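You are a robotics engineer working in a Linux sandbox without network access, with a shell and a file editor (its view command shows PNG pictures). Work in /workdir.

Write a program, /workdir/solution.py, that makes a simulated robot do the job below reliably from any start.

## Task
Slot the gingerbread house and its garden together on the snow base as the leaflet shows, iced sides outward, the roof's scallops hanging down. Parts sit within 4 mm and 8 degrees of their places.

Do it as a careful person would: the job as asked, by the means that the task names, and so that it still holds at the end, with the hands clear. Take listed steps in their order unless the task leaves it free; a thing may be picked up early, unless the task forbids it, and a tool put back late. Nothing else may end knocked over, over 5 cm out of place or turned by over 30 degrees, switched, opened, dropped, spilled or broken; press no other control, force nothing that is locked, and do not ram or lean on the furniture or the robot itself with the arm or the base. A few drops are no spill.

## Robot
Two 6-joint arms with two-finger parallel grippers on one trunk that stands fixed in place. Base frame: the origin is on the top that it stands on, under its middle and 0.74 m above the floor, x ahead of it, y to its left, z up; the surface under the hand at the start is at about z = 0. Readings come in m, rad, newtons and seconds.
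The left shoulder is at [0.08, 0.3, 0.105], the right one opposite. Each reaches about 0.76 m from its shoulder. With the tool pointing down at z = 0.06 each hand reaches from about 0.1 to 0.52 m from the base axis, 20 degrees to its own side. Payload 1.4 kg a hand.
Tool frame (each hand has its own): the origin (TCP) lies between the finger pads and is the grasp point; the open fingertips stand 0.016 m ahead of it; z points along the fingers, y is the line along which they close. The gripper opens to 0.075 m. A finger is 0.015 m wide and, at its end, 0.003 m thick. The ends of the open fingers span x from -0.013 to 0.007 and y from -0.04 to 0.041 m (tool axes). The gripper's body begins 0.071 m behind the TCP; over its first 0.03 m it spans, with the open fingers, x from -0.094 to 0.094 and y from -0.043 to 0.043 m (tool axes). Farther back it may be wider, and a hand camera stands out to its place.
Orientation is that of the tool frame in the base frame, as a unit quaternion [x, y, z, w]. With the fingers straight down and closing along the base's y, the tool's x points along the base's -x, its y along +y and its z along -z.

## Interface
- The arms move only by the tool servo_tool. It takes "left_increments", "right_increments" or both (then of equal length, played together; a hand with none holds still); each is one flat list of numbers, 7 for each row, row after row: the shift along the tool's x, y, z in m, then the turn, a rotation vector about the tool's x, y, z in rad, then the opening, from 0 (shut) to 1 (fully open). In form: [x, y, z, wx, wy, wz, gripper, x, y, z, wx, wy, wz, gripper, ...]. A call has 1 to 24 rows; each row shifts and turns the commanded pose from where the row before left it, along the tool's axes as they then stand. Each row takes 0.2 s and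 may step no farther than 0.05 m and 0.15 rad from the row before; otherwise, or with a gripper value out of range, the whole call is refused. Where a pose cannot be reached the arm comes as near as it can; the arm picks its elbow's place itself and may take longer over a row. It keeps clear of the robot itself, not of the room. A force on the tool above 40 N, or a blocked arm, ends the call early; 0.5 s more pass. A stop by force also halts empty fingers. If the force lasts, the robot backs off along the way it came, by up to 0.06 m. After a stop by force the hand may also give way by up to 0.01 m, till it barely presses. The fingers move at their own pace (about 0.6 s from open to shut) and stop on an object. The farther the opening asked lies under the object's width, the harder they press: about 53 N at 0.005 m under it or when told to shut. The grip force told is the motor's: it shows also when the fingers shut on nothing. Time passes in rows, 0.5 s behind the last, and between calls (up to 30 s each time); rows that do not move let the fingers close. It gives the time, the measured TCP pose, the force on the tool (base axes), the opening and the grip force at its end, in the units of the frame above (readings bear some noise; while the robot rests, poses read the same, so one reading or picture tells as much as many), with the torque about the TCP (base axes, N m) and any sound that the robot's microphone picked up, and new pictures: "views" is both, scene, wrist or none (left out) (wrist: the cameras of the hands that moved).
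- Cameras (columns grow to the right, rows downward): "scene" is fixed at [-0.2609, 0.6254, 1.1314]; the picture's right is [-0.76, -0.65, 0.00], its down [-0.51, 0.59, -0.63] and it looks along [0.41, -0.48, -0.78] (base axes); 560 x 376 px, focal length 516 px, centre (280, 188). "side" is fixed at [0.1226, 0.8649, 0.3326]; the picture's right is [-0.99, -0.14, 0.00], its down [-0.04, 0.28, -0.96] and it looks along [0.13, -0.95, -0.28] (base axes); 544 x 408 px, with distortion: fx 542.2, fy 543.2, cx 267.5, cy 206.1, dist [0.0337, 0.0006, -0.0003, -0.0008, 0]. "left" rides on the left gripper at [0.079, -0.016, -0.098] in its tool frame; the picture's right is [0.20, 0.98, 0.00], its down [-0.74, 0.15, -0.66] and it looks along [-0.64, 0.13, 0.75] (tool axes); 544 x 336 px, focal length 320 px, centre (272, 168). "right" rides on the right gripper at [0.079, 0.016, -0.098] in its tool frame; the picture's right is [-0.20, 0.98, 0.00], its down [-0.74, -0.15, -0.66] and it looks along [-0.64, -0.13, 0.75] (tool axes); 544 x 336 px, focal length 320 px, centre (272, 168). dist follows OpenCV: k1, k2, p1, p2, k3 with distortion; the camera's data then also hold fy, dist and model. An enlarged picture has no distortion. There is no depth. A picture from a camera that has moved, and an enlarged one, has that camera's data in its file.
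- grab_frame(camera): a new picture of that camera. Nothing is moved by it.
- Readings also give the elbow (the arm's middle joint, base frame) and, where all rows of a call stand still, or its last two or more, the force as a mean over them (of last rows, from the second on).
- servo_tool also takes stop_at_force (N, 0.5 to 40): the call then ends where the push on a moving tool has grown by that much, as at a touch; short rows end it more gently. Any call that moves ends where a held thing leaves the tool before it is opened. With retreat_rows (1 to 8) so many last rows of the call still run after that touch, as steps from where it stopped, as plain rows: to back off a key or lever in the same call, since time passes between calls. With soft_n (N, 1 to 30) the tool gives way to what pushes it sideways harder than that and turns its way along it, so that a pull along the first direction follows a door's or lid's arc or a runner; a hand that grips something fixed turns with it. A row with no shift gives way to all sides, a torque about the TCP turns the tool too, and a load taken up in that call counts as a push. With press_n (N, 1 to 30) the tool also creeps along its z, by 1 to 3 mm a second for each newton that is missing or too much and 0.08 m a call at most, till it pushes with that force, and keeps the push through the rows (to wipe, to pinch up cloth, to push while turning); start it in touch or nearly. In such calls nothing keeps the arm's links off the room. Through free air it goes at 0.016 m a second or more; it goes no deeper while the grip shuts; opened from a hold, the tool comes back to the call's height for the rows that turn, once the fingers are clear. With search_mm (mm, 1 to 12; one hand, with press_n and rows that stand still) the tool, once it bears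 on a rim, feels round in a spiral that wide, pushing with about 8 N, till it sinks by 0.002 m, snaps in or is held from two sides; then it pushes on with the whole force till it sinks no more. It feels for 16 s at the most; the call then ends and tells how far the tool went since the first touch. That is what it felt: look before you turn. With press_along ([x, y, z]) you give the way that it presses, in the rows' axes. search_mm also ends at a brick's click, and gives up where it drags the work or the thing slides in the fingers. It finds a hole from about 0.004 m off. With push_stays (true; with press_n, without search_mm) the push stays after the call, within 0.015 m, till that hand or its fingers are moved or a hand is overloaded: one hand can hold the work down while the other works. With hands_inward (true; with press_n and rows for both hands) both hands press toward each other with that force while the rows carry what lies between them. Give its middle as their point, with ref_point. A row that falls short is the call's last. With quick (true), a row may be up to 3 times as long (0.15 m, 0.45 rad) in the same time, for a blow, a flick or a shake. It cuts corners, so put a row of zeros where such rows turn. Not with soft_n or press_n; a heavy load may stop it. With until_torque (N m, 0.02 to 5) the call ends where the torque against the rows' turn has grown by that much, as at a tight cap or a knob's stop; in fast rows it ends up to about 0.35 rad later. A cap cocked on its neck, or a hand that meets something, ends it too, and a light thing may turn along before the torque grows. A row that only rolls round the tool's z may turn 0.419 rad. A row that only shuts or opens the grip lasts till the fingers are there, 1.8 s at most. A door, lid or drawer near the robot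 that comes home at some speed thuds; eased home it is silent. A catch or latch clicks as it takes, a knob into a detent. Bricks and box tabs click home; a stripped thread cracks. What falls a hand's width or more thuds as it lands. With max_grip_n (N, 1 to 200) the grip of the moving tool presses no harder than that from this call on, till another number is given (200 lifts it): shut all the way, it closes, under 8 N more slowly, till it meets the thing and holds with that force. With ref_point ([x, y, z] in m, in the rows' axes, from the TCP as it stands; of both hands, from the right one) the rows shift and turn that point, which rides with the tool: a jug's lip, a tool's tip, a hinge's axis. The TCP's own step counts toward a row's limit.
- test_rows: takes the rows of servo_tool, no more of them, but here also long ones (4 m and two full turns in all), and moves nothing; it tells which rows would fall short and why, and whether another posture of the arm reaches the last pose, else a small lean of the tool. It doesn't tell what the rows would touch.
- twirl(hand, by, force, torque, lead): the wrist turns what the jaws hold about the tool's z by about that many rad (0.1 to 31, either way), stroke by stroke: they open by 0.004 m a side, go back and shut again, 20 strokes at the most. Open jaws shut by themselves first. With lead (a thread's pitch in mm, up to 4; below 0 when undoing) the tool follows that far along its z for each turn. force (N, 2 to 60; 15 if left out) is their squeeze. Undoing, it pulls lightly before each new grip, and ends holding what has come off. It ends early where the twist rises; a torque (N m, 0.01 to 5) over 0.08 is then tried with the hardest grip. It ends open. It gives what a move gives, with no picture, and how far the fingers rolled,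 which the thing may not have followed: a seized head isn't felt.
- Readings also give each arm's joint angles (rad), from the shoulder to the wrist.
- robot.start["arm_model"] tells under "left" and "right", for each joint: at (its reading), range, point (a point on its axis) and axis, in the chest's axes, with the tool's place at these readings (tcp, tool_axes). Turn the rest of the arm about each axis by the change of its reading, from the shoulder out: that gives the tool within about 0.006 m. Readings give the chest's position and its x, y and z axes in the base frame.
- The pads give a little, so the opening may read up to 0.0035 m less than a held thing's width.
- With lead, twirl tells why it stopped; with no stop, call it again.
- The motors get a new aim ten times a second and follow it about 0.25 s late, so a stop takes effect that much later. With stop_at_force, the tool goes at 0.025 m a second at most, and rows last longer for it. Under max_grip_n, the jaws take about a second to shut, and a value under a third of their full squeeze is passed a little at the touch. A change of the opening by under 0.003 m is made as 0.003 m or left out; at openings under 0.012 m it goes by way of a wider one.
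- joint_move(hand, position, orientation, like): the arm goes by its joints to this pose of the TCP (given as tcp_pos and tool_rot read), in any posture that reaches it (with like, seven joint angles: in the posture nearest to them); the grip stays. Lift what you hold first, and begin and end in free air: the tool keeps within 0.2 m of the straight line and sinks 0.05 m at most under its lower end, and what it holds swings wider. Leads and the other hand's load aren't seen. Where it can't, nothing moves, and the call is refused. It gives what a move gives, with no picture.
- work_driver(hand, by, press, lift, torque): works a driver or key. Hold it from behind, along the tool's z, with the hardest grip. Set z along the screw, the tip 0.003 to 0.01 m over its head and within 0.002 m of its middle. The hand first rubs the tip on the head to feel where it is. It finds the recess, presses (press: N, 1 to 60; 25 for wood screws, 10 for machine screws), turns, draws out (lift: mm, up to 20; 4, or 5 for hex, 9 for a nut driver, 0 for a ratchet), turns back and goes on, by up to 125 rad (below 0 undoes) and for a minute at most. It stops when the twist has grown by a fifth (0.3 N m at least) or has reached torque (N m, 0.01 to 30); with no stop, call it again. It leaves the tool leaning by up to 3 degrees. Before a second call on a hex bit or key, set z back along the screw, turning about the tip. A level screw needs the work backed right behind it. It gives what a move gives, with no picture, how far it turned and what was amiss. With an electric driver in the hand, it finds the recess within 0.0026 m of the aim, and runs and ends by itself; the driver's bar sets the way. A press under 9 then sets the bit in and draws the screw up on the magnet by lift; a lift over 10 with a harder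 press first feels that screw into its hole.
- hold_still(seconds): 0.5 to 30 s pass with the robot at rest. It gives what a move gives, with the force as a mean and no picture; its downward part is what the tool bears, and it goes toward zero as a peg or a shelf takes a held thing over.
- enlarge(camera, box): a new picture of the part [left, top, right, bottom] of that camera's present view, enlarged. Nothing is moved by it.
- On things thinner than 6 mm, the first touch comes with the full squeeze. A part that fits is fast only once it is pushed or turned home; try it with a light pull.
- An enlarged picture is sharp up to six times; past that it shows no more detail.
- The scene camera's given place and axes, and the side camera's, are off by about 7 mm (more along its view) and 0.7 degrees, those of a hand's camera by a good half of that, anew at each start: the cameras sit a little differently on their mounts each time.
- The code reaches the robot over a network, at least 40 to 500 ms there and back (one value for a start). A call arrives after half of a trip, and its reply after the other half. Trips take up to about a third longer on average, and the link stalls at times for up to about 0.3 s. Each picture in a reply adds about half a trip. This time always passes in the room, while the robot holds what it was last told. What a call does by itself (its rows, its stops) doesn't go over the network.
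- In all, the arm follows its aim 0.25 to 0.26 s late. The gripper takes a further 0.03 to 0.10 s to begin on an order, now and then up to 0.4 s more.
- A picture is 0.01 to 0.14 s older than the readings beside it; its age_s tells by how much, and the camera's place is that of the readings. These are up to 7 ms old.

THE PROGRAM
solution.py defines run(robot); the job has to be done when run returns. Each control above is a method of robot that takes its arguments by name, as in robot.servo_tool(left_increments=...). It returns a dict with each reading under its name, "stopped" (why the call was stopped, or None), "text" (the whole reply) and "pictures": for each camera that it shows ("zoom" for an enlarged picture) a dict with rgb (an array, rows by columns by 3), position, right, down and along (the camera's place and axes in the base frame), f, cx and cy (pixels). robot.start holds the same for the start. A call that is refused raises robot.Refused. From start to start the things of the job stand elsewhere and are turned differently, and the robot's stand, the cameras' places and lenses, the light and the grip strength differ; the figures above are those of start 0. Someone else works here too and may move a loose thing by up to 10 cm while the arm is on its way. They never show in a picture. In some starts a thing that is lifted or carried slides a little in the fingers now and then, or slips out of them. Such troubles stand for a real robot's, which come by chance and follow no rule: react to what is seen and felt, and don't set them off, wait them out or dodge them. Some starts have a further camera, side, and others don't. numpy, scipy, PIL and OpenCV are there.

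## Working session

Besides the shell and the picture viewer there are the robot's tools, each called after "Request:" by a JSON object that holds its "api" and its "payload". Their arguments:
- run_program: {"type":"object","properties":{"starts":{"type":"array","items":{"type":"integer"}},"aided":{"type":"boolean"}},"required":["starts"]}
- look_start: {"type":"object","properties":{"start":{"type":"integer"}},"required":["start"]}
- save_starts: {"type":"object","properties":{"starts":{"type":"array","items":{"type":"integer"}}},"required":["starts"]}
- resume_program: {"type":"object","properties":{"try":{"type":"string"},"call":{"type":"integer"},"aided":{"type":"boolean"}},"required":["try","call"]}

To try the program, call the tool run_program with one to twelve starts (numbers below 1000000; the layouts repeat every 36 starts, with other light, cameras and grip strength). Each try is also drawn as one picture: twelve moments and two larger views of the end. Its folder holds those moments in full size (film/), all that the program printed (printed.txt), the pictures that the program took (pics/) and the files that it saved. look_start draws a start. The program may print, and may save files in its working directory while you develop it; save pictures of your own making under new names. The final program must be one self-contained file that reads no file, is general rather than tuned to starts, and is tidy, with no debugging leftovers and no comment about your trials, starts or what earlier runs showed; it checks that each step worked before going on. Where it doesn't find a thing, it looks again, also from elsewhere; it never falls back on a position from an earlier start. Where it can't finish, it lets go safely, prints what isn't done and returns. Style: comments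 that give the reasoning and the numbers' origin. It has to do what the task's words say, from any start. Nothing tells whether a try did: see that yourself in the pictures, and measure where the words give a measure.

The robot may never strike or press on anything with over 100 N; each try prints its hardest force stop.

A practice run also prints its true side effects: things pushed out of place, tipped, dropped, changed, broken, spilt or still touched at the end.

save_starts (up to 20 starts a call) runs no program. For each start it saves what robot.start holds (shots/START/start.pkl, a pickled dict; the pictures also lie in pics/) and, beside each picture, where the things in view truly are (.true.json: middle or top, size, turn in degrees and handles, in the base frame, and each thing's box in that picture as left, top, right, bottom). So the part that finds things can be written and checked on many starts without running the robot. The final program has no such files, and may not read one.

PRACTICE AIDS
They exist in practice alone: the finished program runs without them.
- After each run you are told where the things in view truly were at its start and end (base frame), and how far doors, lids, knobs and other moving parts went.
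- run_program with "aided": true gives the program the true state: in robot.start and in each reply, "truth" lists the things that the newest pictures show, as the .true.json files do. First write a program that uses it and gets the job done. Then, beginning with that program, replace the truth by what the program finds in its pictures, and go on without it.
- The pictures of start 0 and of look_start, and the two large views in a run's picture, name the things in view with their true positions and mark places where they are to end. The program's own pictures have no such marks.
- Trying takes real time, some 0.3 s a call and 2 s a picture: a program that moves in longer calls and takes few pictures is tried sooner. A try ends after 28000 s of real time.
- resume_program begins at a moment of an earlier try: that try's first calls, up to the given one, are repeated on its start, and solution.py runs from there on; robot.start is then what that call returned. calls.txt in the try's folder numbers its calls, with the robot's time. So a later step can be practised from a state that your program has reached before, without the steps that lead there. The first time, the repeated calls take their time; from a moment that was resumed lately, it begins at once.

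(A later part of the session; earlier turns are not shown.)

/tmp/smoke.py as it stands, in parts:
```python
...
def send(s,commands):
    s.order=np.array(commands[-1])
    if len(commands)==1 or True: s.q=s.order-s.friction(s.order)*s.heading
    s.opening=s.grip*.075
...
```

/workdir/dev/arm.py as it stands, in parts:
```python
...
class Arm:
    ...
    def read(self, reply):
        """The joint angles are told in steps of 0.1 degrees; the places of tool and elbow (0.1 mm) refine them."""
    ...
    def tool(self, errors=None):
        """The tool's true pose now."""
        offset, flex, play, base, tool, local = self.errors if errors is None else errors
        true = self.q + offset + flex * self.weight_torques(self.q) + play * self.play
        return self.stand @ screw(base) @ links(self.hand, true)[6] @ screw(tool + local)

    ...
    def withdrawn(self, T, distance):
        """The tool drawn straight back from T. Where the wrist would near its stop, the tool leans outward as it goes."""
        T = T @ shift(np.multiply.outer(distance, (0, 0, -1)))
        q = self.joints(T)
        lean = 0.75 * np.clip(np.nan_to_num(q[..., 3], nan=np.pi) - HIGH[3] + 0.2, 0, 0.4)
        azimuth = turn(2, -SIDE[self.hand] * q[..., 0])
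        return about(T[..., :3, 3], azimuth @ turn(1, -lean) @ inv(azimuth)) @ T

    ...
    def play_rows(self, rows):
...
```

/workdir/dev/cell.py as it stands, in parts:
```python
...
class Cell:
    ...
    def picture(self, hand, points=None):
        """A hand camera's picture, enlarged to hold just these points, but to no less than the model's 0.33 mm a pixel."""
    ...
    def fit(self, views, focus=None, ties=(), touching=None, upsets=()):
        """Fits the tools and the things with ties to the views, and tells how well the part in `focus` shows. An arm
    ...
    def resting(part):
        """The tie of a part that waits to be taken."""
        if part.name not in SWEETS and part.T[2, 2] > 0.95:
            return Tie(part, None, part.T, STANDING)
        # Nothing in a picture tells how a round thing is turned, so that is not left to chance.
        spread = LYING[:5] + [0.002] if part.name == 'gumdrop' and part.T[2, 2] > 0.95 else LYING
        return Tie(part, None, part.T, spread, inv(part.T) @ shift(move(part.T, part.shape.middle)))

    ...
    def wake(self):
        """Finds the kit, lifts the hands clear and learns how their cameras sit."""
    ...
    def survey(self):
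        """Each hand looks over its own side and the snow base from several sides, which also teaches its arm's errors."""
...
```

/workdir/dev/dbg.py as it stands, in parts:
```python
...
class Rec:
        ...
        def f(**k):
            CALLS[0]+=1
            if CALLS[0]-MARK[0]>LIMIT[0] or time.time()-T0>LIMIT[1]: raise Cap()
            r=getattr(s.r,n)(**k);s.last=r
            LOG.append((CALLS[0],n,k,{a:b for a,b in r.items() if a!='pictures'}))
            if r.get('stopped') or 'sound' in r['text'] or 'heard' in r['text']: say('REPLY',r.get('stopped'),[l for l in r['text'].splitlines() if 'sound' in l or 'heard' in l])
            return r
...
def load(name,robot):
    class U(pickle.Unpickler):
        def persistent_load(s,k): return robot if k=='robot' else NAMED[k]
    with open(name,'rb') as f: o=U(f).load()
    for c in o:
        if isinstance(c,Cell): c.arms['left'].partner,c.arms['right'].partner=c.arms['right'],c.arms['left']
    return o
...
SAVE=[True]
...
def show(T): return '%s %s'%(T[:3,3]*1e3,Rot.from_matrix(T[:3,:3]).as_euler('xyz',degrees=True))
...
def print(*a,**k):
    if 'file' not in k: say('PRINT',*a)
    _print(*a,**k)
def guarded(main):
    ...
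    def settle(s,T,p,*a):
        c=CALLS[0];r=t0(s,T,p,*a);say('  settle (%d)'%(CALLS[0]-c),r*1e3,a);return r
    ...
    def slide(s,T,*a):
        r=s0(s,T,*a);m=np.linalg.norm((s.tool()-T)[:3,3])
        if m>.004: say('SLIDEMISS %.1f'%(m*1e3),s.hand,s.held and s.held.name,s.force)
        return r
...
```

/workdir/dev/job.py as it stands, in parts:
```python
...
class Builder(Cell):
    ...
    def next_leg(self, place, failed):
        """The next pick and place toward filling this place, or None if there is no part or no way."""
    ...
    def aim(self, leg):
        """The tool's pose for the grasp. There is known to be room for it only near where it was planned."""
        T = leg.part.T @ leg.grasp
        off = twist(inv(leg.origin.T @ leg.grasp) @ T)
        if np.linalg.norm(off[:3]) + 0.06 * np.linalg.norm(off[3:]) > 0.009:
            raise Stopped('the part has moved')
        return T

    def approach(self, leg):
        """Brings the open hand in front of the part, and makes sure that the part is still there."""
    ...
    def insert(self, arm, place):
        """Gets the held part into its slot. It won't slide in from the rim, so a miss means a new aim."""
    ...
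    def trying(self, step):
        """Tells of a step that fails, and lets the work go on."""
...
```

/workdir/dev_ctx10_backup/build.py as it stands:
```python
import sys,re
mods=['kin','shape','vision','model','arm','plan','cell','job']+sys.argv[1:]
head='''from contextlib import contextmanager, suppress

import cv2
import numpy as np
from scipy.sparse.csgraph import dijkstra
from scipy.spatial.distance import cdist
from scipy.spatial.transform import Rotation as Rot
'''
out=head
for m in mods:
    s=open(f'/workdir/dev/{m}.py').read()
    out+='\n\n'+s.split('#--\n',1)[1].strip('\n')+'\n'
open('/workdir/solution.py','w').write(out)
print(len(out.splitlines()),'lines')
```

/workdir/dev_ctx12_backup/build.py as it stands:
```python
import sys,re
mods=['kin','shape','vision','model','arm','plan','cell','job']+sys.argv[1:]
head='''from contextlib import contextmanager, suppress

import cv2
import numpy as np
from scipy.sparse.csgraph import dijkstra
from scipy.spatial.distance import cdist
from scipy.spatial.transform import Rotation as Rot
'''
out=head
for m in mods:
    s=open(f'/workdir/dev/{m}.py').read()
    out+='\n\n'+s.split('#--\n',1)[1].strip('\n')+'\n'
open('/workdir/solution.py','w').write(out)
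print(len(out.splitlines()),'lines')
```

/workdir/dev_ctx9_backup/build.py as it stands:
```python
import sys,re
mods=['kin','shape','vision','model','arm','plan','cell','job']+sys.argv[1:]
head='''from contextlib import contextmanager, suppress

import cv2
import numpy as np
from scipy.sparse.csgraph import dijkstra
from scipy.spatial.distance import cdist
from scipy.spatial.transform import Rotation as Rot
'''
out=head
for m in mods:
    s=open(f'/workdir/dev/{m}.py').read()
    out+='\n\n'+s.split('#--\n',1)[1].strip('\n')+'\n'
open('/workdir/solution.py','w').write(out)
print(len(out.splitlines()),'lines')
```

```bash
cd /workdir/dev; cp -r /workdir/dev /workdir/dev_ctx13_backup; cat > x.py <<'E'
from dbg import *
#--
LIMIT[0]=5000;SAVE[0]=False
def main(robot):
    b=Builder(robot);b.wake();b.survey();arm=b.arms['right']
    def bias(tag):
        q0=arm.q.copy();d=np.array([1,1,-1,-1,1,1])*.06;out=[]
        for goal in (q0+d,q0-d,q0+d,q0):
            arm.send(np.linspace(arm.q,goal,5)[1:]);arm.send([goal]);out.append(goal-arm.q)
        print(tag,np.rint(np.mean(out,0)*1e3))
    def upset(): robot.servo_tool(right_increments=[.008,0,0,.03,0,.03,1]);arm.read(robot.last)
    bias('base');upset();bias('upset')
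    def jm():
        M=arm.measured;q=arm.q.copy();t=robot.last['t']
        r=robot.joint_move(hand='right',position=M[:3,3].round(4).tolist(),orientation=Rot.from_matrix(M[:3,:3]).as_quat().round(4).tolist(),like=np.insert(q,2,0).round(3).tolist())
        arm.read(r);arm.command=M;arm.order=q
        print('jm dt %.1f'%(r['t']-t),np.rint((arm.q-q)*1e3),[l for l in r['text'].splitlines() if not l.startswith(('left','right_','chest','t:'))])
    try:
        jm();bias('after jm');upset();jm();bias('after jm');jm();jm();bias('after jm')
    except robot.Refused as e: print('refused',e)
    upset()
    for k in range(3):
        q=arm.q.copy()
        r=robot.servo_tool(right_increments=[0,0,-.004,0,0,0,1]*2+[0,0,.004,0,0,0,1]*2,stop_at_force=.5);arm.read(r)
        print('stop:',r['stopped'],np.rint((arm.q-q)*1e3))
        if r['stopped']: arm.command=arm.measured;bias('after stop');break
    else: jm()
    def rows(arm,*a,still=False):
        t=robot.last['t']
        arm.grip=a[-1]/75
        arm.play_rows([[0,0,0 if still else .0002*(-1)**k*(1 if k<len(a)//2*2 else 0),0,0,0,mm/75] for k,mm in enumerate(a)])
        return arm.opening*1e3,arm.squeeze,robot.last['t']-t
    for still in (True,False):
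        s=''
        for d in (.4,.7,1,1.3,1.6,2,2.4,2.7,-.7,-1.3,-1.6,-2):
            p=rows(arm,45,still=True)[0];p=rows(arm,35,still=True)[0];o,F,dt=rows(arm,p-d,p-d,still=still);s+=' %.1f>%.1f(%.1f)'%(d,p-o,dt)
        print('free',still,s)
    rows(arm,75,still=True)
    def test(leg,n,still):
        arm=leg.arm;W=leg.width*1e3;s=''
        for k in range(n):
            rows(arm,leg.opening*1e3,still=True)
            for j in range(k%3): rows(arm,leg.opening*1e3-4.3,still=True);rows(arm,leg.opening*1e3+.3,still=True)
            p=rows(arm,W+2.1,still=True)[0];o,F,dt=rows(arm,p-2,p-2,still=still);s+=' %.1f>%.0f'%(p-W,F)
            if 'crash' in robot.last['text']: s+=' CRASH';break
        print(leg.part.name,still,'%.1f dt%.1f'%(o,dt),s);rows(arm,leg.opening*1e3,still=True)
        return 'CRASH' not in s
    for i,n in ((7,12),(9,12),(6,30)):
        place=b.places[i]
        with b.trying(place.name):
            leg=b.next_leg(place,[]);arm=leg.arm;b.approach(leg);arm.slide(b.aim(leg));b.fit([b.picture(arm.hand)],b.resting(leg.part));arm.settle(b.aim(leg),np.zeros(3),.0012)
            print(show(leg.grasp))
            test(leg,n,False) and test(leg,n,True)
            arm.slide(arm.withdrawn(arm.tool(),leg.back))
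run=guarded(main)
E
python3 build.py dbg x
```

```text
2316 lines
```

Request:
{"api": "run_program", "payload": {"starts": [1,6,13]}}

```text
start 1: the program ran to its end; ended at 1339 s after 832 calls; force stops 0; side effects: gb ridge broken; picture: runs/059_start1/film.png
truly, at the start (base frame, m): gingerbread side wall middle [0.24, 0.25, 0.047], turned -90.0 degrees; gingerbread side wall middle [0.31, 0.25, 0.047], turned -90.0 degrees; gingerbread door gable middle [0.4, -0.2, 0.071], turned -90.0 degrees; gingerbread window gable middle [0.475, -0.2, 0.071], turned -90.0 degrees; gingerbread roof panel middle [0.39, 0.25, 0.045], turned -90.0 degrees; gingerbread roof panel middle [0.465, 0.25, 0.045], turned -90.0 degrees; gingerbread ridge strip middle [0.3, 0.392, 0.026], turned -90.0 degrees; gingerbread chimney middle [0.22, -0.331, 0.027], turned 45.0 degrees; gumdrop middle [0.278, -0.219, 0.02], turned -85.0 degrees; peppermint stick middle [0.385, -0.345, 0.042], turned -90.0 degrees; gingerbread fence middle [0.24, -0.155, 0.03], turned -90.0 degrees; gumdrop middle [0.367, -0.204, 0.02], turned 131.0 degrees; peppermint stick middle [0.455, -0.345, 0.042], turned -90.0 degrees; gingerbread fence middle [0.24, -0.245, 0.03], turned -90.0 degrees; gingerbread fir tree middle [0.32, -0.155, 0.05], turned -90.0 degrees; gingerbread man middle [0.32, -0.24, 0.047], turned -90.0 degrees
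truly, at the end (base frame, m): gingerbread side wall middle [0.24, 0.25, 0.047], turned -90.0 degrees; gingerbread side wall middle [0.31, 0.25, 0.047], turned -90.0 degrees; gingerbread door gable middle [0.4, -0.2, 0.071], turned -90.0 degrees; gingerbread window gable middle [0.475, -0.2, 0.071], turned -90.0 degrees; gingerbread roof panel middle [0.39, 0.25, 0.045], turned -90.0 degrees; gingerbread roof panel middle [0.465, 0.25, 0.045], turned -90.0 degrees; gingerbread ridge strip middle [7.45, 0.25, -60.733], turned -90.0 degrees; gingerbread chimney middle [0.219, -0.331, 0.027], turned 44.0 degrees; gumdrop middle [0.28, -0.22, 0.02], turned -85.0 degrees; peppermint stick middle [0.385, -0.345, 0.042], turned -90.0 degrees; gingerbread fence middle [0.24, -0.155, 0.03], turned -90.0 degrees; gumdrop middle [0.367, -0.204, 0.02], turned 131.0 degrees; peppermint stick middle [0.455, -0.345, 0.042], turned -90.0 degrees; gingerbread fence middle [0.24, -0.245, 0.03], turned -90.0 degrees; gingerbread fir tree middle [0.32, -0.155, 0.05], turned -90.0 degrees; gingerbread man middle [0.32, -0.24, 0.047], turned -90.0 degrees
base [-4.  2. -3. -3. -2. -3.]
upset [-20.  28. -32.  -3. -40. -46.]
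jm dt 1.1 [ 1.  0.  0. -0.  1.  0.] []
after jm [ 1. -2. -3.  1.  2.  1.]
jm dt 1.1 [ 1. -4.  5. -1.  4.  9.] []
after jm [-1. -1. -4.  2.  1. -0.]
jm dt 1.1 [ 0.  0.  0. -0.  1.  1.] []
jm dt 1.0 [ 1. -0.  0.  0.  0.  0.] []
after jm [-0.  2. -4. -1.  1.  3.]
stop: stopped in row 3 (right hand): the force on the tool changed by as much as was asked; the commanded pose now lies on the row's line, as far along as the tool got [ 1. -5.  1. 19.  6.  8.]
after stop [ 1. -4. -4.  9.  1. -1.]
free True  0.4>0.0(1.5) 0.7>0.0(1.3) 1.0>0.0(1.3) 1.3>0.0(1.3) 1.6>0.0(1.3) 2.0>3.0(1.3) 2.4>3.0(1.3) 2.7>3.0(1.3) -0.7>0.0(1.3) -1.3>0.0(1.3) -1.6>0.0(1.3) -2.0>-3.0(1.4)
free False  0.4>0.0(1.4) 0.7>0.0(1.3) 1.0>0.0(1.3) 1.3>0.0(1.4) 1.6>0.0(1.2) 2.0>3.0(1.3) 2.4>3.0(1.3) 2.7>3.0(1.3) -0.7>0.0(1.3) -1.3>0.0(1.3) -1.6>0.0(1.3) -2.0>-3.0(1.3)
[-5.6 -3.2 23.3] [ 180.   30. -150.]
gumdrop False 15.8 dt1.3  2.6>0 1.6>0 1.6>0 1.6>0 1.6>0 1.6>0 1.6>0 1.6>0 1.6>0 1.8>0 1.8>0 1.8>0
gumdrop True 15.8 dt1.3  1.8>0 1.8>0 1.8>0 1.8>0 1.8>0 1.8>0 1.8>0 1.8>0 1.8>0 1.8>0 1.8>0 1.8>0
[ 6.  -0.  24.4] [180.  30.  -0.]
chimney False 19.8 dt1.3  1.8>6 1.8>5 1.8>6 1.8>6 1.8>6 1.8>6 1.8>5 1.8>6 1.8>6 1.8>6 1.8>6 1.8>6
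chimney True 19.8 dt1.3  1.8>6 1.8>6 1.8>6 1.8>6 1.8>6 1.8>6 1.8>5 1.8>6 1.8>5 1.8>6 1.8>5 1.8>6
[-6.5  0.  16.3] [180.  30. 180.]
ridge False 34.8 dt1.3  1.8>4 1.6>6 1.6>6 2.6>2 1.8>5 1.6>0 1.6>0 1.6>0 1.6>0 1.6>0 1.6>0 1.6>0 1.6>0 1.6>0 1.6>0 1.6>0 1.6>0 1.6>0 1.6>0 1.6>0 1.6>0 1.6>0 1.6>0 1.6>0 1.6>0 1.6>0 1.6>0 1.6>0 1.6>0 1.6>0
ridge True 34.8 dt1.3  1.6>0 1.6>0 1.6>0 1.6>0 1.6>0 1.6>0 1.6>0 1.6>0 1.6>0 1.6>0 1.6>0 1.6>0 1.6>0 1.6>0 1.6>0 1.6>0 1.6>0 1.6>0 1.6>0 1.6>0 1.6>0 1.6>0 1.6>0 1.6>0 1.6>0 1.6>0 1.6>0 1.6>0 1.6>0 1.6>0

start 6: the program ran to its end; ended at 932 s after 780 calls; force stops 0; side effects: none; picture: runs/059_start6/film.png
truly, at the start (base frame, m): gingerbread side wall middle [0.24, 0.25, 0.047], turned -90.0 degrees; gingerbread side wall middle [0.31, 0.25, 0.047], turned -90.0 degrees; gingerbread door gable middle [0.4, -0.2, 0.071], turned -90.0 degrees; gingerbread window gable middle [0.475, -0.2, 0.071], turned -90.0 degrees; gingerbread roof panel middle [0.39, 0.25, 0.045], turned -90.0 degrees; gingerbread roof panel middle [0.465, 0.25, 0.045], turned -90.0 degrees; gingerbread ridge strip middle [0.3, 0.392, 0.026], turned -90.0 degrees; gingerbread chimney middle [0.452, -0.31, 0.027], turned -139.0 degrees; gumdrop middle [0.201, -0.137, 0.011], turned 70.0 degrees; peppermint stick middle [0.385, -0.345, 0.042], turned -90.0 degrees; gingerbread fence middle [0.24, -0.155, 0.03], turned -90.0 degrees; gumdrop middle [0.28, -0.121, 0.02], turned 37.0 degrees; peppermint stick middle [0.455, -0.345, 0.042], turned -90.0 degrees; gingerbread fence middle [0.24, -0.245, 0.03], turned -90.0 degrees; gingerbread fir tree middle [0.32, -0.155, 0.05], turned -90.0 degrees; gingerbread man middle [0.32, -0.24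, 0.047], turned -90.0 degrees
truly, at the end (base frame, m): gingerbread side wall middle [0.24, 0.25, 0.047], turned -90.0 degrees; gingerbread side wall middle [0.31, 0.25, 0.047], turned -90.0 degrees; gingerbread door gable middle [0.4, -0.2, 0.071], turned -90.0 degrees; gingerbread window gable middle [0.484, -0.199, 0.071], turned -90.0 degrees; gingerbread roof panel middle [0.39, 0.25, 0.045], turned -90.0 degrees; gingerbread roof panel middle [0.465, 0.25, 0.045], turned -90.0 degrees; gingerbread ridge strip middle [0.301, 0.394, 0.026], turned -90.0 degrees; gingerbread chimney middle [0.452, -0.311, 0.027], turned -140.0 degrees; gumdrop middle [0.201, -0.137, 0.011], turned 70.0 degrees; peppermint stick middle [0.385, -0.345, 0.042], turned -90.0 degrees; gingerbread fence middle [0.24, -0.155, 0.03], turned -90.0 degrees; gumdrop middle [0.28, -0.122, 0.02], turned 36.0 degrees; peppermint stick middle [0.455, -0.345, 0.042], turned -90.0 degrees; gingerbread fence middle [0.24, -0.245, 0.03], turned -90.0 degrees; gingerbread fir tree middle [0.32, -0.155, 0.05], turned -90.0 degrees; gingerbread man middle [0.32, -0.24, 0.047], turned -90.0 degrees
base [-2. -3. -0. -1. -3. -1.]
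upset [-23.  26. -31.  -3. -42. -46.]
jm dt 0.8 [ 0.  0. -0. -0.  1. -1.] []
after jm [-2. -3. -1. -2. -2. -3.]
jm dt 0.9 [-1. -1.  0. -0.  3.  6.] []
after jm [-0.  1. -4. -0. -1. -2.]
jm dt 0.8 [ 1.  0. -1. -0.  2.  0.] []
jm dt 0.9 [0. 0. 0. 0. 0. 0.] []
after jm [-2. -3. -0. -4. -0. -1.]
stop: stopped in row 3 (right hand): the force on the tool changed by as much as was asked; the commanded pose now lies on the row's line, as far along as the tool got [ 5. -4. -1. 18.  7. 13.]
after stop [-1. -4. -3. 11. -1.  0.]
free True  0.4>0.0(1.0) 0.7>0.0(1.1) 1.0>0.0(1.1) 1.3>0.0(1.0) 1.6>0.0(1.0) 2.0>3.1(1.0) 2.4>3.1(1.1) 2.7>3.1(1.1) -0.7>0.0(1.1) -1.3>0.0(1.0) -1.6>0.0(1.1) -2.0>-3.1(1.0)
free False  0.4>0.0(1.1) 0.7>0.0(1.1) 1.0>0.0(1.1) 1.3>0.0(1.1) 1.6>0.0(1.1) 2.0>3.1(1.0) 2.4>3.1(1.1) 2.7>3.1(1.1) -0.7>0.0(1.0) -1.3>0.0(1.1) -1.6>0.0(1.1) -2.0>-3.1(1.1)
[ 3.2 -5.6 23.3] [180.  30. -60.]
gumdrop False 16.2 dt1.1  2.3>2 2.6>1 1.8>4 2.3>2 2.6>1 1.8>4 2.3>1 2.6>0 1.8>4 2.3>1 2.6>1 1.5>4
gumdrop True 16.2 dt1.0  2.3>1 2.6>1 1.8>4 2.3>2 2.6>1 1.8>4 2.3>1 2.6>1 1.8>4 2.3>1 2.6>0 1.8>4
[ 0.  0. 38.] [-180.    0.  -90.]
chimney False 19.9 dt1.0  2.4>4 1.8>6 1.8>6 1.8>6 1.8>6 1.6>6 1.8>5 1.8>6 1.8>6 1.8>6 1.8>7 1.8>6
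chimney True 19.9 dt1.1  1.8>6 1.8>6 1.8>7 1.8>6 1.8>6 1.8>6 1.8>6 1.8>6 1.8>6 1.8>5 1.8>6 1.8>6
[-6.5  0.  16.3] [180.  30. 180.]
ridge False 35.6 dt1.0  2.1>4 1.8>5 1.5>6 2.6>2 1.8>5 1.8>5 2.6>2 1.8>5 2.6>2 1.8>5 2.6>2 1.8>4 2.6>2 1.8>4 2.6>2 1.8>4 2.6>1 1.8>4 2.6>2 1.8>5 2.6>2 1.8>5 2.6>2 1.8>4 2.6>2 1.8>5 2.6>2 1.8>4 2.6>2 1.8>4
ridge True 35.6 dt1.0  2.6>1 1.8>5 2.6>2 1.8>4 2.6>2 1.8>5 2.6>2 1.8>4 2.6>2 1.8>4 2.6>2 1.8>5 2.6>2 1.8>4 2.6>2 1.8>4 2.6>2 1.8>5 2.6>1 1.8>5 2.6>1 1.8>4 2.6>1 1.8>4 2.6>2 1.8>4 2.6>2 1.8>4 2.6>2 1.8>4

start 13: the program ran to its end; ended at 1020 s after 781 calls; force stops 0; side effects: none; picture: runs/059_start13/film.png
truly, at the start (base frame, m): gingerbread side wall middle [0.24, 0.25, 0.047], turned -90.0 degrees; gingerbread side wall middle [0.31, 0.25, 0.047], turned -90.0 degrees; gingerbread door gable middle [0.4, -0.2, 0.071], turned -90.0 degrees; gingerbread window gable middle [0.475, -0.2, 0.071], turned -90.0 degrees; gingerbread roof panel middle [0.39, 0.25, 0.045], turned -90.0 degrees; gingerbread roof panel middle [0.465, 0.25, 0.045], turned -90.0 degrees; gingerbread ridge strip middle [0.3, 0.392, 0.026], turned -90.0 degrees; gingerbread chimney middle [0.179, -0.217, 0.01], turned 176.0 degrees; gumdrop middle [0.303, -0.301, 0.02], turned 26.0 degrees; peppermint stick middle [0.385, -0.345, 0.042], turned -90.0 degrees; gingerbread fence middle [0.24, -0.155, 0.03], turned -90.0 degrees; gumdrop middle [0.489, -0.304, 0.02], turned 13.0 degrees; peppermint stick middle [0.455, -0.345, 0.042], turned -90.0 degrees; gingerbread fence middle [0.24, -0.245, 0.03], turned -90.0 degrees; gingerbread fir tree middle [0.32, -0.155, 0.05], turned -90.0 degrees; gingerbread man middle [0.32, -0.24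, 0.047], turned -90.0 degrees
truly, at the end (base frame, m): gingerbread side wall middle [0.24, 0.25, 0.047], turned -90.0 degrees; gingerbread side wall middle [0.31, 0.25, 0.047], turned -90.0 degrees; gingerbread door gable middle [0.4, -0.2, 0.071], turned -90.0 degrees; gingerbread window gable middle [0.475, -0.2, 0.071], turned -90.0 degrees; gingerbread roof panel middle [0.39, 0.25, 0.045], turned -90.0 degrees; gingerbread roof panel middle [0.465, 0.25, 0.045], turned -90.0 degrees; gingerbread ridge strip middle [0.301, 0.4, 0.026], turned -90.0 degrees; gingerbread chimney middle [0.179, -0.216, 0.01], turned 6.0 degrees; gumdrop middle [0.298, -0.301, 0.02], turned 25.0 degrees; peppermint stick middle [0.385, -0.345, 0.042], turned -90.0 degrees; gingerbread fence middle [0.24, -0.155, 0.03], turned -90.0 degrees; gumdrop middle [0.489, -0.304, 0.02], turned 13.0 degrees; peppermint stick middle [0.455, -0.345, 0.042], turned -90.0 degrees; gingerbread fence middle [0.24, -0.245, 0.03], turned -90.0 degrees; gingerbread fir tree middle [0.32, -0.155, 0.05], turned -90.0 degrees; gingerbread man middle [0.32, -0.24, 0.047], turned -90.0 degrees
base [ 2. -4.  2. -2.  3.  2.]
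upset [-20.  25. -32.   1. -39. -45.]
jm dt 1.0 [ 1.  0. -1.  0.  1.  0.] []
after jm [ 1. -2. -3. -0.  1. -0.]
jm dt 1.0 [-1. -0.  1. -0. -0.  3.] []
after jm [-1. -2.  0. -1. -0.  0.]
jm dt 1.1 [ 0.  0. -0. -0.  0.  1.] []
jm dt 0.9 [1. 0. 0. 0. 0. 0.] []
after jm [ 0. -1. -8.  4.  0.  0.]
stop: stopped in row 3 (right hand): the force on the tool changed by as much as was asked; the commanded pose now lies on the row's line, as far along as the tool got [ 6. -7.  2. 20. 11. 16.]
after stop [ 0. -3. -2. 11.  2.  1.]
free True  0.4>0.0(1.1) 0.7>0.0(1.2) 1.0>0.0(1.1) 1.3>0.0(1.1) 1.6>0.0(1.1) 2.0>3.0(1.2) 2.4>3.0(1.1) 2.7>3.0(1.2) -0.7>0.0(1.1) -1.3>0.0(1.2) -1.6>0.0(1.2) -2.0>-3.1(1.1)
free False  0.4>0.0(1.1) 0.7>0.0(1.2) 1.0>0.0(1.2) 1.3>0.0(1.2) 1.6>0.0(1.1) 2.0>3.0(1.1) 2.4>3.0(1.1) 2.7>3.0(1.1) -0.7>0.0(1.1) -1.3>0.0(1.1) -1.6>0.0(1.2) -2.0>-3.1(1.2)
[ 4.6  4.6 23.3] [180.  30.  45.]
gumdrop False 16.8 dt1.1  1.7>4 2.5>2 1.9>4 2.5>2 1.9>4 2.5>1 1.9>4 2.5>2 1.9>4 2.5>2 1.9>4 2.5>2
gumdrop True 16.8 dt1.2  1.9>4 2.5>2 1.9>4 2.5>2 1.9>4 2.5>2 1.9>4 2.5>1 1.9>4 2.5>2 1.9>4 2.4>2
[-12.   0.  26.] [180. -90.   0.]
chimney False 19.8 dt1.2  1.8>6 1.8>6 1.8>6 1.8>6 1.8>6 1.8>6 1.8>5 1.8>6 1.8>6 1.8>6 1.8>6 1.8>6
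chimney True 19.8 dt1.1  1.8>6 1.8>6 1.8>5 1.8>6 1.8>6 1.8>6 1.8>6 1.8>6 1.8>6 1.8>6 1.8>6 1.8>6
[-6.5  0.  16.3] [180.  30. 180.]
ridge False 35.5 dt1.2  2.1>4 1.8>6 1.6>6 2.6>2 1.9>5 1.8>6 2.6>1 1.9>5 1.8>6 2.6>2 1.9>5 1.8>5 2.6>2 1.8>5 2.6>2 1.8>4 2.6>2 1.8>4 2.6>2 1.8>4 2.6>2 1.8>4 2.6>2 1.8>4 2.6>1 1.8>4 2.6>2 1.8>4 2.6>2 1.8>4
ridge True 35.5 dt1.1  2.6>2 1.8>4 2.6>1 1.8>4 2.6>2 1.8>5 2.6>2 1.8>4 2.6>1 1.8>5 2.6>2 1.8>4 2.6>2 1.8>4 2.6>2 1.8>5 2.6>2 1.8>4 2.6>2 1.8>5 2.6>1 1.8>4 2.6>2 1.8>4 2.6>2 1.8>4 2.6>1 1.8>5 2.6>2 1.8>4
```

```bash
cd /workdir; grep -n REPLY runs/059_start1/log.txt | head; python3 - <<'E'
import pickle,numpy as np
L=pickle.load(open('/workdir/runs/059_start1/calls.pkl','rb'))
k0=[n for n,name,k,r in L if 'crash' in r['text']];print(k0)
t=0
for n,name,k,r in L:
    if name=='servo_tool':
        if k0 and k0[0]-26<=n<=k0[0]+3: print(n,(np.reshape(list(k.values())[0],(-1,7))[:,6]*75).round(2),'%.1f'%(r['t']-t),r['left_opening'],r['left_finger_force'],r['left_tcp_pos'],r['left_wrist_force'],'CRASH'*('crash' in r['text']))
        t=r['t']
E
```

```text
23:[89 101] REPLY stopped in row 3 (right hand): the force on the tool changed by as much as was asked; the commanded pose now lies on the row's line, as far along as the tool got []
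83:[553 776] REPLY None ['heard: crash']
[553]
527 [50.] 1.1 0.0498 0.1 [0.2927, 0.395, 0.0423] [1.1, 2.1, -0.7] 
528 [50.] 1.1 0.0498 0.1 [0.2928, 0.3951, 0.0416] [-0.8, 0.4, 1.6] 
529 [50.] 1.1 0.0498 0.1 [0.2931, 0.3952, 0.0401] [-0.7, 0.6, 1.5] 
530 [50.] 1.1 0.0498 0.1 [0.2931, 0.3953, 0.04] [-1.2, 0.4, 2.1] 
531 [38.1] 1.4 0.0378 0.1 [0.2932, 0.3952, 0.04] [-1.1, -0.6, 0.9] 
532 [35.8 35.8] 1.3 0.0356 4.0 [0.2932, 0.3952, 0.04] [-1.2, 0.6, 1.5] 
533 [50.] 1.3 0.0496 0.0 [0.2932, 0.3951, 0.04] [-0.1, 0.5, 1.1] 
534 [45.7] 1.1 0.0456 0.1 [0.293, 0.3955, 0.0398] [-0.3, 0.5, 0.9] 
535 [50.3] 1.1 0.0508 0.1 [0.2931, 0.3951, 0.0398] [0.0, 0.0, 1.7] 
536 [38.1] 1.3 0.0376 0.1 [0.2929, 0.3954, 0.0397] [-0.7, -1.1, 1.0] 
537 [35.6 35.6] 1.3 0.0356 5.5 [0.2929, 0.3954, 0.0397] [-0.9, -0.3, 0.9] 
538 [50.] 1.2 0.0496 0.0 [0.2931, 0.3951, 0.0396] [0.1, 0.2, 0.7] 
539 [45.7] 1.1 0.0456 0.1 [0.2929, 0.3954, 0.0396] [-1.2, 0.5, 0.9] 
540 [50.3] 1.1 0.0506 0.0 [0.2929, 0.3951, 0.0395] [-1.0, -0.8, 1.3] 
541 [45.7] 1.3 0.0456 0.1 [0.2927, 0.3954, 0.0395] [-0.2, -0.5, 0.8] 
542 [50.3] 1.4 0.0506 0.1 [0.2928, 0.3951, 0.0395] [-0.9, 0.0, 1.1] 
543 [38.1] 1.1 0.0376 0.0 [0.2927, 0.3954, 0.0394] [-1.0, -1.0, 0.2] 
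544 [35.6 35.6] 1.4 0.0356 5.7 [0.2928, 0.395, 0.0394] [-1.2, -0.5, 1.5] 
545 [50.] 1.3 0.0496 0.1 [0.2928, 0.3949, 0.0393] [-1.2, 0.4, -0.1] 
546 [38.1] 1.3 0.0386 0.0 [0.2928, 0.3949, 0.0393] [-1.7, -0.8, 1.0] 
547 [36.6 36.6] 1.3 0.0358 1.5 [0.2929, 0.3948, 0.0393] [-2.6, -0.6, 2.1] 
548 [50.] 1.2 0.0498 0.1 [0.2925, 0.3948, 0.0389] [-0.7, -0.4, 0.4] 
549 [45.7] 1.2 0.0458 0.1 [0.2924, 0.3947, 0.0388] [-1.9, -0.9, 1.4] 
550 [50.3] 1.1 0.0498 0.0 [0.2924, 0.3947, 0.0386] [-2.2, -0.7, 0.4] 
551 [38.1] 1.3 0.0378 0.0 [0.2926, 0.3947, 0.038] [-1.1, -1.8, 0.1] 
552 [35.8 35.8] 1.3 0.0356 4.8 [0.2927, 0.3946, 0.0381] [-0.2, 0.6, 0.8] 
553 [50.] 1.1 0.0496 0.1 [0.2928, 0.395, 0.0382] [0.3, 0.4, 1.0] CRASH
554 [45.7] 1.1 0.0456 0.0 [0.2929, 0.3947, 0.038] [-2.4, 0.8, 0.2] 
555 [50.3] 1.3 0.0508 0.1 [0.2929, 0.3946, 0.0379] [-1.5, -1.0, 0.9] 
556 [45.7] 1.3 0.0456 0.0 [0.2928, 0.3949, 0.038] [-0.5, 0.4, 0.2] 
```

```bash
cd /workdir/dev; cat plan.py; sed -n 45,138p model.py
```

```text
from arm import *
from scipy.sparse.csgraph import dijkstra
from scipy.spatial.distance import cdist
#--
# ---------------------------------------------------------------------------------------------------------------
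# Planning: clearances, routes and grasps.
# ---------------------------------------------------------------------------------------------------------------
RANDOM = np.random.default_rng(0)  # shared, so that a second try goes another way
LEEWAY = 0.014  # the open fingers are this much wider than what they are to take
LEVERS = np.array([0.42, 0.42, 0.38, 0.28, 0.22, 0.13])  # about how far (m) the hand's outermost bits go per rad


class Balls:
    """An arm that stands still, as an obstacle for the other. The robot itself stops its arms short of each other,
    so the balls are made larger than life."""

    def __init__(self, middles, radii):
        self.middles, self.radii = middles, radii + 0.012
        self.corners = np.vstack([middles - self.radii[:, None], middles + self.radii[:, None]])

    def distance(self, points, within):
        result = np.full(len(points), np.inf)
        large = self.radii > 0.02
        for group in filter(np.any, (large, ~large)):
            middles, radii = self.middles[group], self.radii[group]
            rows = (np.maximum(middles.min(0) - points, points - middles.max(0)).max(1) < within + radii.max()).nonzero()[0]
            for chunk in np.array_split(rows, len(rows) // 20000 + 1):
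                result[chunk] = np.minimum(result[chunk], (cdist(points[chunk], middles) - radii).min(1))
        return result


def gaps(points, radii, things, most=0.02):
    """The least gap, up to `most`, between the things and each set of balls (the last two axes of `points`)."""
    flat, radii = points.reshape(-1, 3), np.broadcast_to(radii, points.shape[:-1]).ravel()
    within, gap = radii + most, np.full(len(flat), float(most))
    lows, highs = (flat - within[:, None]).T.copy(), (flat + within[:, None]).T.copy()
    for thing in things:
        box = move(thing.T, thing.shape.corners)
        near = ((lows < box.max(0)[:, None]) & (highs > box.min(0)[:, None])).all(0).nonzero()[0]
        if len(near):
            gap[near] = np.minimum(gap[near], thing.shape.distance(move(inv(thing.T), flat[near]), within[near]) - radii[near])
    return gap.reshape(points.shape[:-1]).min(-1)


def clearance(arm, q, opening, things, load=None, most=0.02, sway=0.0):
    """The least gap for each row of joint angles. `load`: points in the tool's frame that ride along."""
    if not len(q):
        return np.zeros(0)
    points, radii = arm.balls(q, opening, sway)
    if load is not None:
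        points, radii = np.concatenate([points, move(arm.frames(q)[:, 6], load)], 1), np.r_[radii, np.zeros(len(load))]
    # The first five balls are the arm's own foot and upper arm, which the hand may swing into.
    hand = np.r_[len(LINK_BALLS):len(LINK_BALLS) + 16, len(LINK_BALLS) + 16:len(radii):5]
    own = np.linalg.norm(points[:, hand, None] - points[:, None, :5], axis=3) - radii[hand, None] - radii[:5]
    return np.minimum(gaps(points[:, 2:], radii[2:], things, most), own.min((1, 2)))


def span(a, b):
    return np.linalg.norm((b - a) * LEVERS, axis=-1)


def route(arm, goal, things, load, margin=0.012):
    """Corners of a short free way in joint space, or None. Edges of a random map are tested only when they are wanted."""
    def gap(q):
        return clearance(arm, q, arm.opening, things, load, margin + 0.001)
    ends = np.array([arm.q, goal])
    end_gaps = gap(ends)
    end_gaps -= 0.001 + 0.25 * np.abs(end_gaps)
    # Most ways go up, across and down, so each map has the ends raised by the shoulder, and drawn in by the elbow.
    lifts = np.array([(0, -up, bend * up, -0.5 * bend * up, 0, 0) for up in (0.07, 0.15, 0.3, 0.5, 0.8) for bend in (0, 0.7)])
    # Short ways are tried first. A large map has too many of those, so small ones are drawn again and again.
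    for count in (0, *[25] * 6, *[60] * 6):
        nodes = ends[0] + RANDOM.uniform(-0.1, 1.1, (count, 1)) * (ends[1] - ends[0])
        nodes += RANDOM.standard_normal((count, 6)) * RANDOM.uniform(0.02, 0.16, (count, 1)) / np.maximum(LEVERS, 0.25)
        nodes[:, 1] -= RANDOM.uniform(0, 0.5, count)
        nodes = np.vstack([*(ends[:, None] + lifts * (RANDOM.uniform(0.5, 1.3, lifts.shape) if count else 1)), nodes])
        nodes = nodes[slack(nodes) > 0.06]
        nodes = np.vstack([ends, nodes[gap(nodes) > margin]])
        cost = span(nodes[:, None], nodes) + 0.03
        free = np.zeros(cost.shape, bool)
        for _ in range(150):
            length, previous = dijkstra(cost, indices=0, return_predecessors=True)
            if np.isinf(length[1]):
                break
            way = [1]
            while way[0]:
                way.insert(0, previous[way[0]])
            for i, j in zip(way, way[1:]):
                if not free[i, j]:
                    q = np.linspace(nodes[i], nodes[j], int(cost[i, j] / 0.009))
                    # An end may be tighter than the margin; the way has to widen from there.
                    wanted = np.minimum(margin, (end_gaps + 0.06 * span(q[:, None], ends)).min(1))
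                    if (gap(q) < wanted).any():
                        cost[i, j] = cost[j, i] = np.inf
                        break
                    free[i, j] = free[j, i] = True
            else:
                return nodes[way]
    return None


class Grasps:
    """All ways to hold a kind of part. `poses[k, c]` is the tool in the part's frame for grasp c, turned by the part's
    k-th symmetry. `cost` favours a grip over the part's middle, where a push from below doesn't swivel it."""

    def __init__(self, kind):
        shape = SHAPES[kind]
        self.symmetries = turn(2, np.arange(0, 2 * np.pi - 0.01, 2 * np.pi / dict(stick=24, gumdrop=24, chimney=4, ridge=2).get(kind, 1)))
        across_x, across_z = turn(2, np.pi / 2), turn(0, np.pi / 2)
        # A pinch: its middle (mm), a turn that brings y to its direction, its width, how far (mm) ahead of the TCP, a cost.
        if kind == 'stick':
            pinches = [((0, 0, z), np.eye(4), 10, ahead, abs(z - 42) / 60) for z in (26, 34, 42, 50) for ahead in (6, 12)]
        elif kind == 'gumdrop':
            pinches = [((0, 0, z), np.eye(4), 17, ahead, 0.0) for z in (9, 12) for ahead in (9, 13)]
        elif kind == 'chimney':
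            pinches = [((0, 0, z), np.eye(4), 20, ahead, 0.0) for z in (14, 20, 26) for ahead in (7, 12)]
        elif kind == 'ridge':
            # The roofs come up close under it, so the shallower the grip, the more the hand may lean.
            pinches = [((x, 0, z), np.eye(4), 36, ahead, abs(x) / 40 + (z - 4) / 8)
                       for x in range(-60, 61, 10) for z, ahead in ((4, 8), (5, 13), (7, 13))]
            pinches += [((x, y, 4), across_z, 8, 11, 2 + abs(x) / 40) for x in (-67, 67) for y in (-10, 0, 10)]
        else:
            grid = np.stack(np.meshgrid(np.arange(-66, 67, 6), np.arange(6, 118, 6)), -1).reshape(-1, 2)
            inside = -outside(shape.solids[0][0] * 1000, grid)
            pinches = [((0, -u, v), across_x, 7, 7, abs(u) / 30 + max(0, 9 - deep) / 4)
                       for (u, v), deep in zip(grid, inside) if deep > 4.9]
        rolls = (turn(1, np.radians(np.arange(0, 360, 15)))[:, None] @ turn(2, np.array([0, np.pi]))).reshape(-1, 4, 4)
        poses = np.concatenate([shift(np.array(p) / 1000) @ axis @ rolls @ shift(0, 0, -ahead / 1000) for p, axis, _, ahead, _ in pinches])
        width, ahead, cost = (np.repeat([pinch[k] for pinch in pinches], len(rolls)) for k in (2, 3, 4))
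        # How far the part reaches back between the fingers: the hand has to back off that much to come free.
        back = -move(inv(poses), SKINS[kind])
        depth = np.where((back[..., 0] > -0.012) & (back[..., 0] < 0.03 + np.maximum(back[..., 2], 0)), back[..., 2], -1).max(1)
        keep = (depth < 0.05) & (back[..., 2].max(1) < 0.075)
        self.poses, self.width, self.back = self.symmetries[:, None] @ poses[keep], width[keep] / 1000, depth[keep] + 0.026
        self.cost = cost[keep] + np.maximum(depth[keep] - 0.015, 0) * 25
        self.opening = self.width + LEEWAY


def grasp_costs(arm, tools, back, opening, place, things, strict=True):
    """What it costs this arm to take or leave a part at each pose of its tool (inf: it can't). The part is to go
    straight up out of the place, and the open hand straight back. A plan is `strict`, to leave room for an uneven grip."""
    there, withdrawn, risen = q = arm.joints(np.array([tools, arm.withdrawn(tools, back), shift(0, 0, place.rise) @ tools]))
    room = slack(q).min(0)
    cost = np.where(room > (0.05 if strict else 0.02), 8 * np.maximum(0.2 - room, 0) + 0.4 * (1 + tools[..., 2, 2]), np.inf)
    for width in np.unique(opening):
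        for step, shut in ((there, 0), (there, LEEWAY), (withdrawn, 0), ((there + withdrawn) / 2, 0), (risen, LEEWAY)):
            rows = np.isfinite(cost) & (opening == width)
            gap = clearance(arm, step[rows], width - shut, things, most=0.008)
            cost[rows] += np.where(gap > (0.001 if strict else 0), (0.008 - gap) ** 2 * 25000, np.inf)
        # The hand tilts by up to 3 degrees while it aims, so near the house its back is better off with more room.
        rows = np.isfinite(cost) & (opening == width) & (place.name not in ('origin', 'rest'))
        cost[rows] += 300 * (0.005 - clearance(arm, there[rows], width - LEEWAY, things, most=0.005, sway=0.055))
    # Nothing should stand between the hand camera and the fingers.
    rows = np.isfinite(cost)
    sight = move(tools[rows], np.outer(np.arange(0.1, 0.8, 0.04), arm.eye[:3, 3]))
    cost[rows] += 1.5 * (gaps(sight, np.zeros(1), things, most=0.003) < 0.002)
    return cost
        shape.line(np.vstack([rim, rim[:1]]), SNOW_Z + 0.1, 1.5, 'rim')
    for k in range(5):
        shape.patch(circle(236 + 21 * k, HOUSE_Y - 4 * (-1) ** k, 8, 16), SNOW_Z + 0.25, 'dot')
    return shape.done()


# Racks: middle, half length, half length of the slot.
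RACKS = ([(x, 250, 84, 76.7) for x in (240, 310, 390, 465)] + [(x, -200, 84, 76.7) for x in (400, 475)]
         + [(320, y, 38, 11.8) for y in (-155, -240)] + [(240, y, 38, 31.7) for y in (-155, -245)])


def board():
    shape = Shape().box(210, 500, -395, 445, 0, 8, 'wood').box(214, 496, -391, 441, 8, MAT_Z, 'mat')
    for x, y, length, slot in RACKS:
        hole = rect(x - 4.3, x + 4.3, y - slot, y + slot)
        shape.prism([rect(x - 12, x + 12, y - length, y + length), hole], MAT_Z, 21, 'wood')
        shape.face(np.c_[hole, np.full(4, RACK_Z)], 'wood')
    shape.prism([rect(367, 473, -359, -331)] + [circle(x, -345, 5.75) for x in (385, 455)], MAT_Z, 27, 'wood')
    for x in (260, 340):
        shape.box(x - 5, x + 5, 367, 417, MAT_Z, 19, 'wood')
    return shape.done()


SHAPES = dict(
    wall=plate(mirrored([(70, 0), (70, 70), (58.3, 70), (56.3, 68), (56.3, 40), (47.7, 40), (47.7, 68), (45.7, 70)]),
               *[[(u + d, 26), (u + d, 50)] for u in (-22, 22) for d in (-11, 0, 11)],
               *[[(u - 11, v), (u + 11, v)] for u in (-22, 22) for v in (26, 38, 50)]),
    door=gable(np.vstack([[(16, 2)], circle(0, 36.4, 16, 9, 0, np.pi), [(-16, 2)]])),
    window=gable(circle(0, 50.5, 16, 17, 0, 2 * np.pi), [(-16, 50.5), (16, 50.5)], [(0, 34.5), (0, 66.5)]),
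    roof=plate(rect(-75, 75, 0, 66), *[circle(u, 63.2 - 13.5 * row, 9.2, 5, np.pi, 2 * np.pi) for row in range(4)
                                       for u in np.arange(-54 - 9 * (row % 2), 64, 18)]),
    tree=plate(mirrored([(10, 0), (10, 17), (27, 17), (12, 37), (21, 37), (7, 55), (13.5, 55), (0, 76)]),
               [(0, 69), (-7, 58), (7, 49), (-14, 40), (12, 30), (-19, 20)], colour='green'),
    man=plate(mirrored([(10, 0), (10, 12), (16, 13), (18, 19), (11, 31), (11, 37), (22, 36), (25, 41), (22, 46), (5.5, 49),
                        *circle(0, 59, 10, 6, -0.9, np.pi / 2).round(2)]), [(-19, 36), (-19, 44)], [(19, 36), (19, 44)]),
    fence=plate(mirrored([(30, 0), (30, 30), (24, 36), (18, 30), (12, 36), (6, 30), (0, 36)]),
                *[[(u, 14), (u, 32)] for u in range(-24, 25, 12)]),
    ridge=ridge_strip(),
    stick=Shape().lathe([(3.8, 0), (5, 1.3), (5, 58.7), (3.8, 60)], 'icing').done(),
    gumdrop=Shape().lathe([(7.5, 0), (8.9, 1.5), (8.9, 12), (6, 19.5), (1.5, 20.7)], 'red').done(),
    chimney=Shape().prism([rect(-9.9, 9.9, -9.9, 9.9)], 0, 30.3, 'cocoa').prism([rect(-9.9, 9.9, -9.9, 9.9)], 30.3, 36, 'icing', bevel=0.9).done(),
    base=snow_base(), board=board())
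SKINS = {kind: SHAPES[kind].skin() for kind in SHAPES if kind not in ('base', 'board')}

RACKED = [('wall', at(240, 250, RACK_Z)), ('wall', at(310, 250, RACK_Z)), ('roof', at(390, 250, RACK_Z)),
          ('roof', at(465, 250, RACK_Z)), ('door', at(400, -200, RACK_Z)), ('window', at(475, -200, RACK_Z)),
          ('tree', at(320, -155, RACK_Z)), ('man', at(320, -240, RACK_Z)), ('fence', at(240, -155, RACK_Z)),
          ('fence', at(240, -245, RACK_Z)), ('ridge', at(300, 392, 19)), ('stick', at(385, -345, RACK_Z)),
          ('stick', at(455, -345, RACK_Z))]
SWEETS = ('gumdrop', 'gumdrop', 'chimney')  # these are strewn about

# A map of the table (m), and the height of the bare kit on it.
GRID = np.stack(np.meshgrid(np.arange(0.07, 0.58, 0.002), np.arange(-0.5, 0.53, 0.002), indexing='ij'), -1)
GROUND = np.max([(outside(loop, GRID.reshape(-1, 2)) < 0) * top for kind in ('base', 'board')
                 for loop, bottom, top, frame in SHAPES[kind].solids], 0).reshape(GRID.shape[:2])


def grounded(poses, points):
    """The poses, each lowered or raised till these points of a part just touch the ground."""
    points = move(poses, points)
    cells = np.clip(np.rint((points[..., :2] - GRID[0, 0]) / 0.002).astype(int), 0, np.array(GROUND.shape) - 1)
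    return shift(np.outer((GROUND[cells[..., 0], cells[..., 1]] - points[..., 2]).max(1), (0, 0, 1))) @ poses


def camera_mount(hand):
    """The hand camera's pose in the tool's frame, from the robot's data sheet."""
    s = SIDE[hand]
    axes = np.array([(0.2 * s, 0.98, 0), (-0.74, 0.15 * s, -0.66), (-0.64, 0.13 * s, 0.75)]).T
    return pose(Rot.from_matrix(axes).as_matrix(), (0.079, -0.016 * s, -0.098))


# A finger is a wedge, fitted to its outline in the hand camera. Rows: z, x from, x to, y from, y to (tool's frame).
FINGER = np.array([(-54, -78, 6.5, 3.2, 25.3), (-45, -61.4, 6.5, 2.9, 21.1), (-30, -45, 6.6, 1.8, 14.5), (-16, -32.1, 6.8, 0.8, 8.2),
                   (-4, -21, 6.6, 0, 5.6), (6, -11.9, 6.8, -0.3, 3.7), (14, -4, 6.6, -0.3, 2.3), (16, -3.5, 5.3, 0.3, 1.9)])


def finger(side):
    rings = [np.array([(x1, y0, z), (x1, y1, z), (x0, min(y0 + 3, y1), z), (x0, y0, z)])[::side] * (1, side, 1)
             for z, x0, x1, y0, y1 in FINGER]
    return Shape().loft(rings, 'finger', -1).box(-97, 7, *sorted((side * 3.2, side * 26)), -70, -54, 'unknown', False).done()


FINGERS = {side: finger(side) for side in (1, -1)}

# What the arms must keep off: table, back wall, right wall, its foam panel, the cabinet, and the room that the leaflet
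# may take (it leans back by 23 degrees or more and stands up to 50 mm to either side).
UPRIGHT = np.array([[1, 0, 0], [0, 0, -1], [0, 1, 0]])  # the frame of an outline in x and z
ROOM = (Shape().box(-50, 720, -505, 540, -100, 0, 'table').box(725, 900, -700, 900, 0, 900, 'unknown')
        .box(-200, 900, -700, -545, 0, 900, 'unknown').box(-200, 260, -700, -495, 0, 900, 'unknown')
        .box(290, 900, 580, 900, 0, 205, 'unknown')
        .prism([[(515, 0), (760, 0), (760, 290), (638, 290)]], -310, 240, 'unknown', UPRIGHT).done())
# The camera pole, in the robot's frame.
POLE = (Shape().box(-45, 45, -45, 45, 0, 70, 'unknown')
        .prism([[(-25, 0), (25, 0), (-42, 500), (-92, 500)]], -25, 25, 'unknown', UPRIGHT).done())
```

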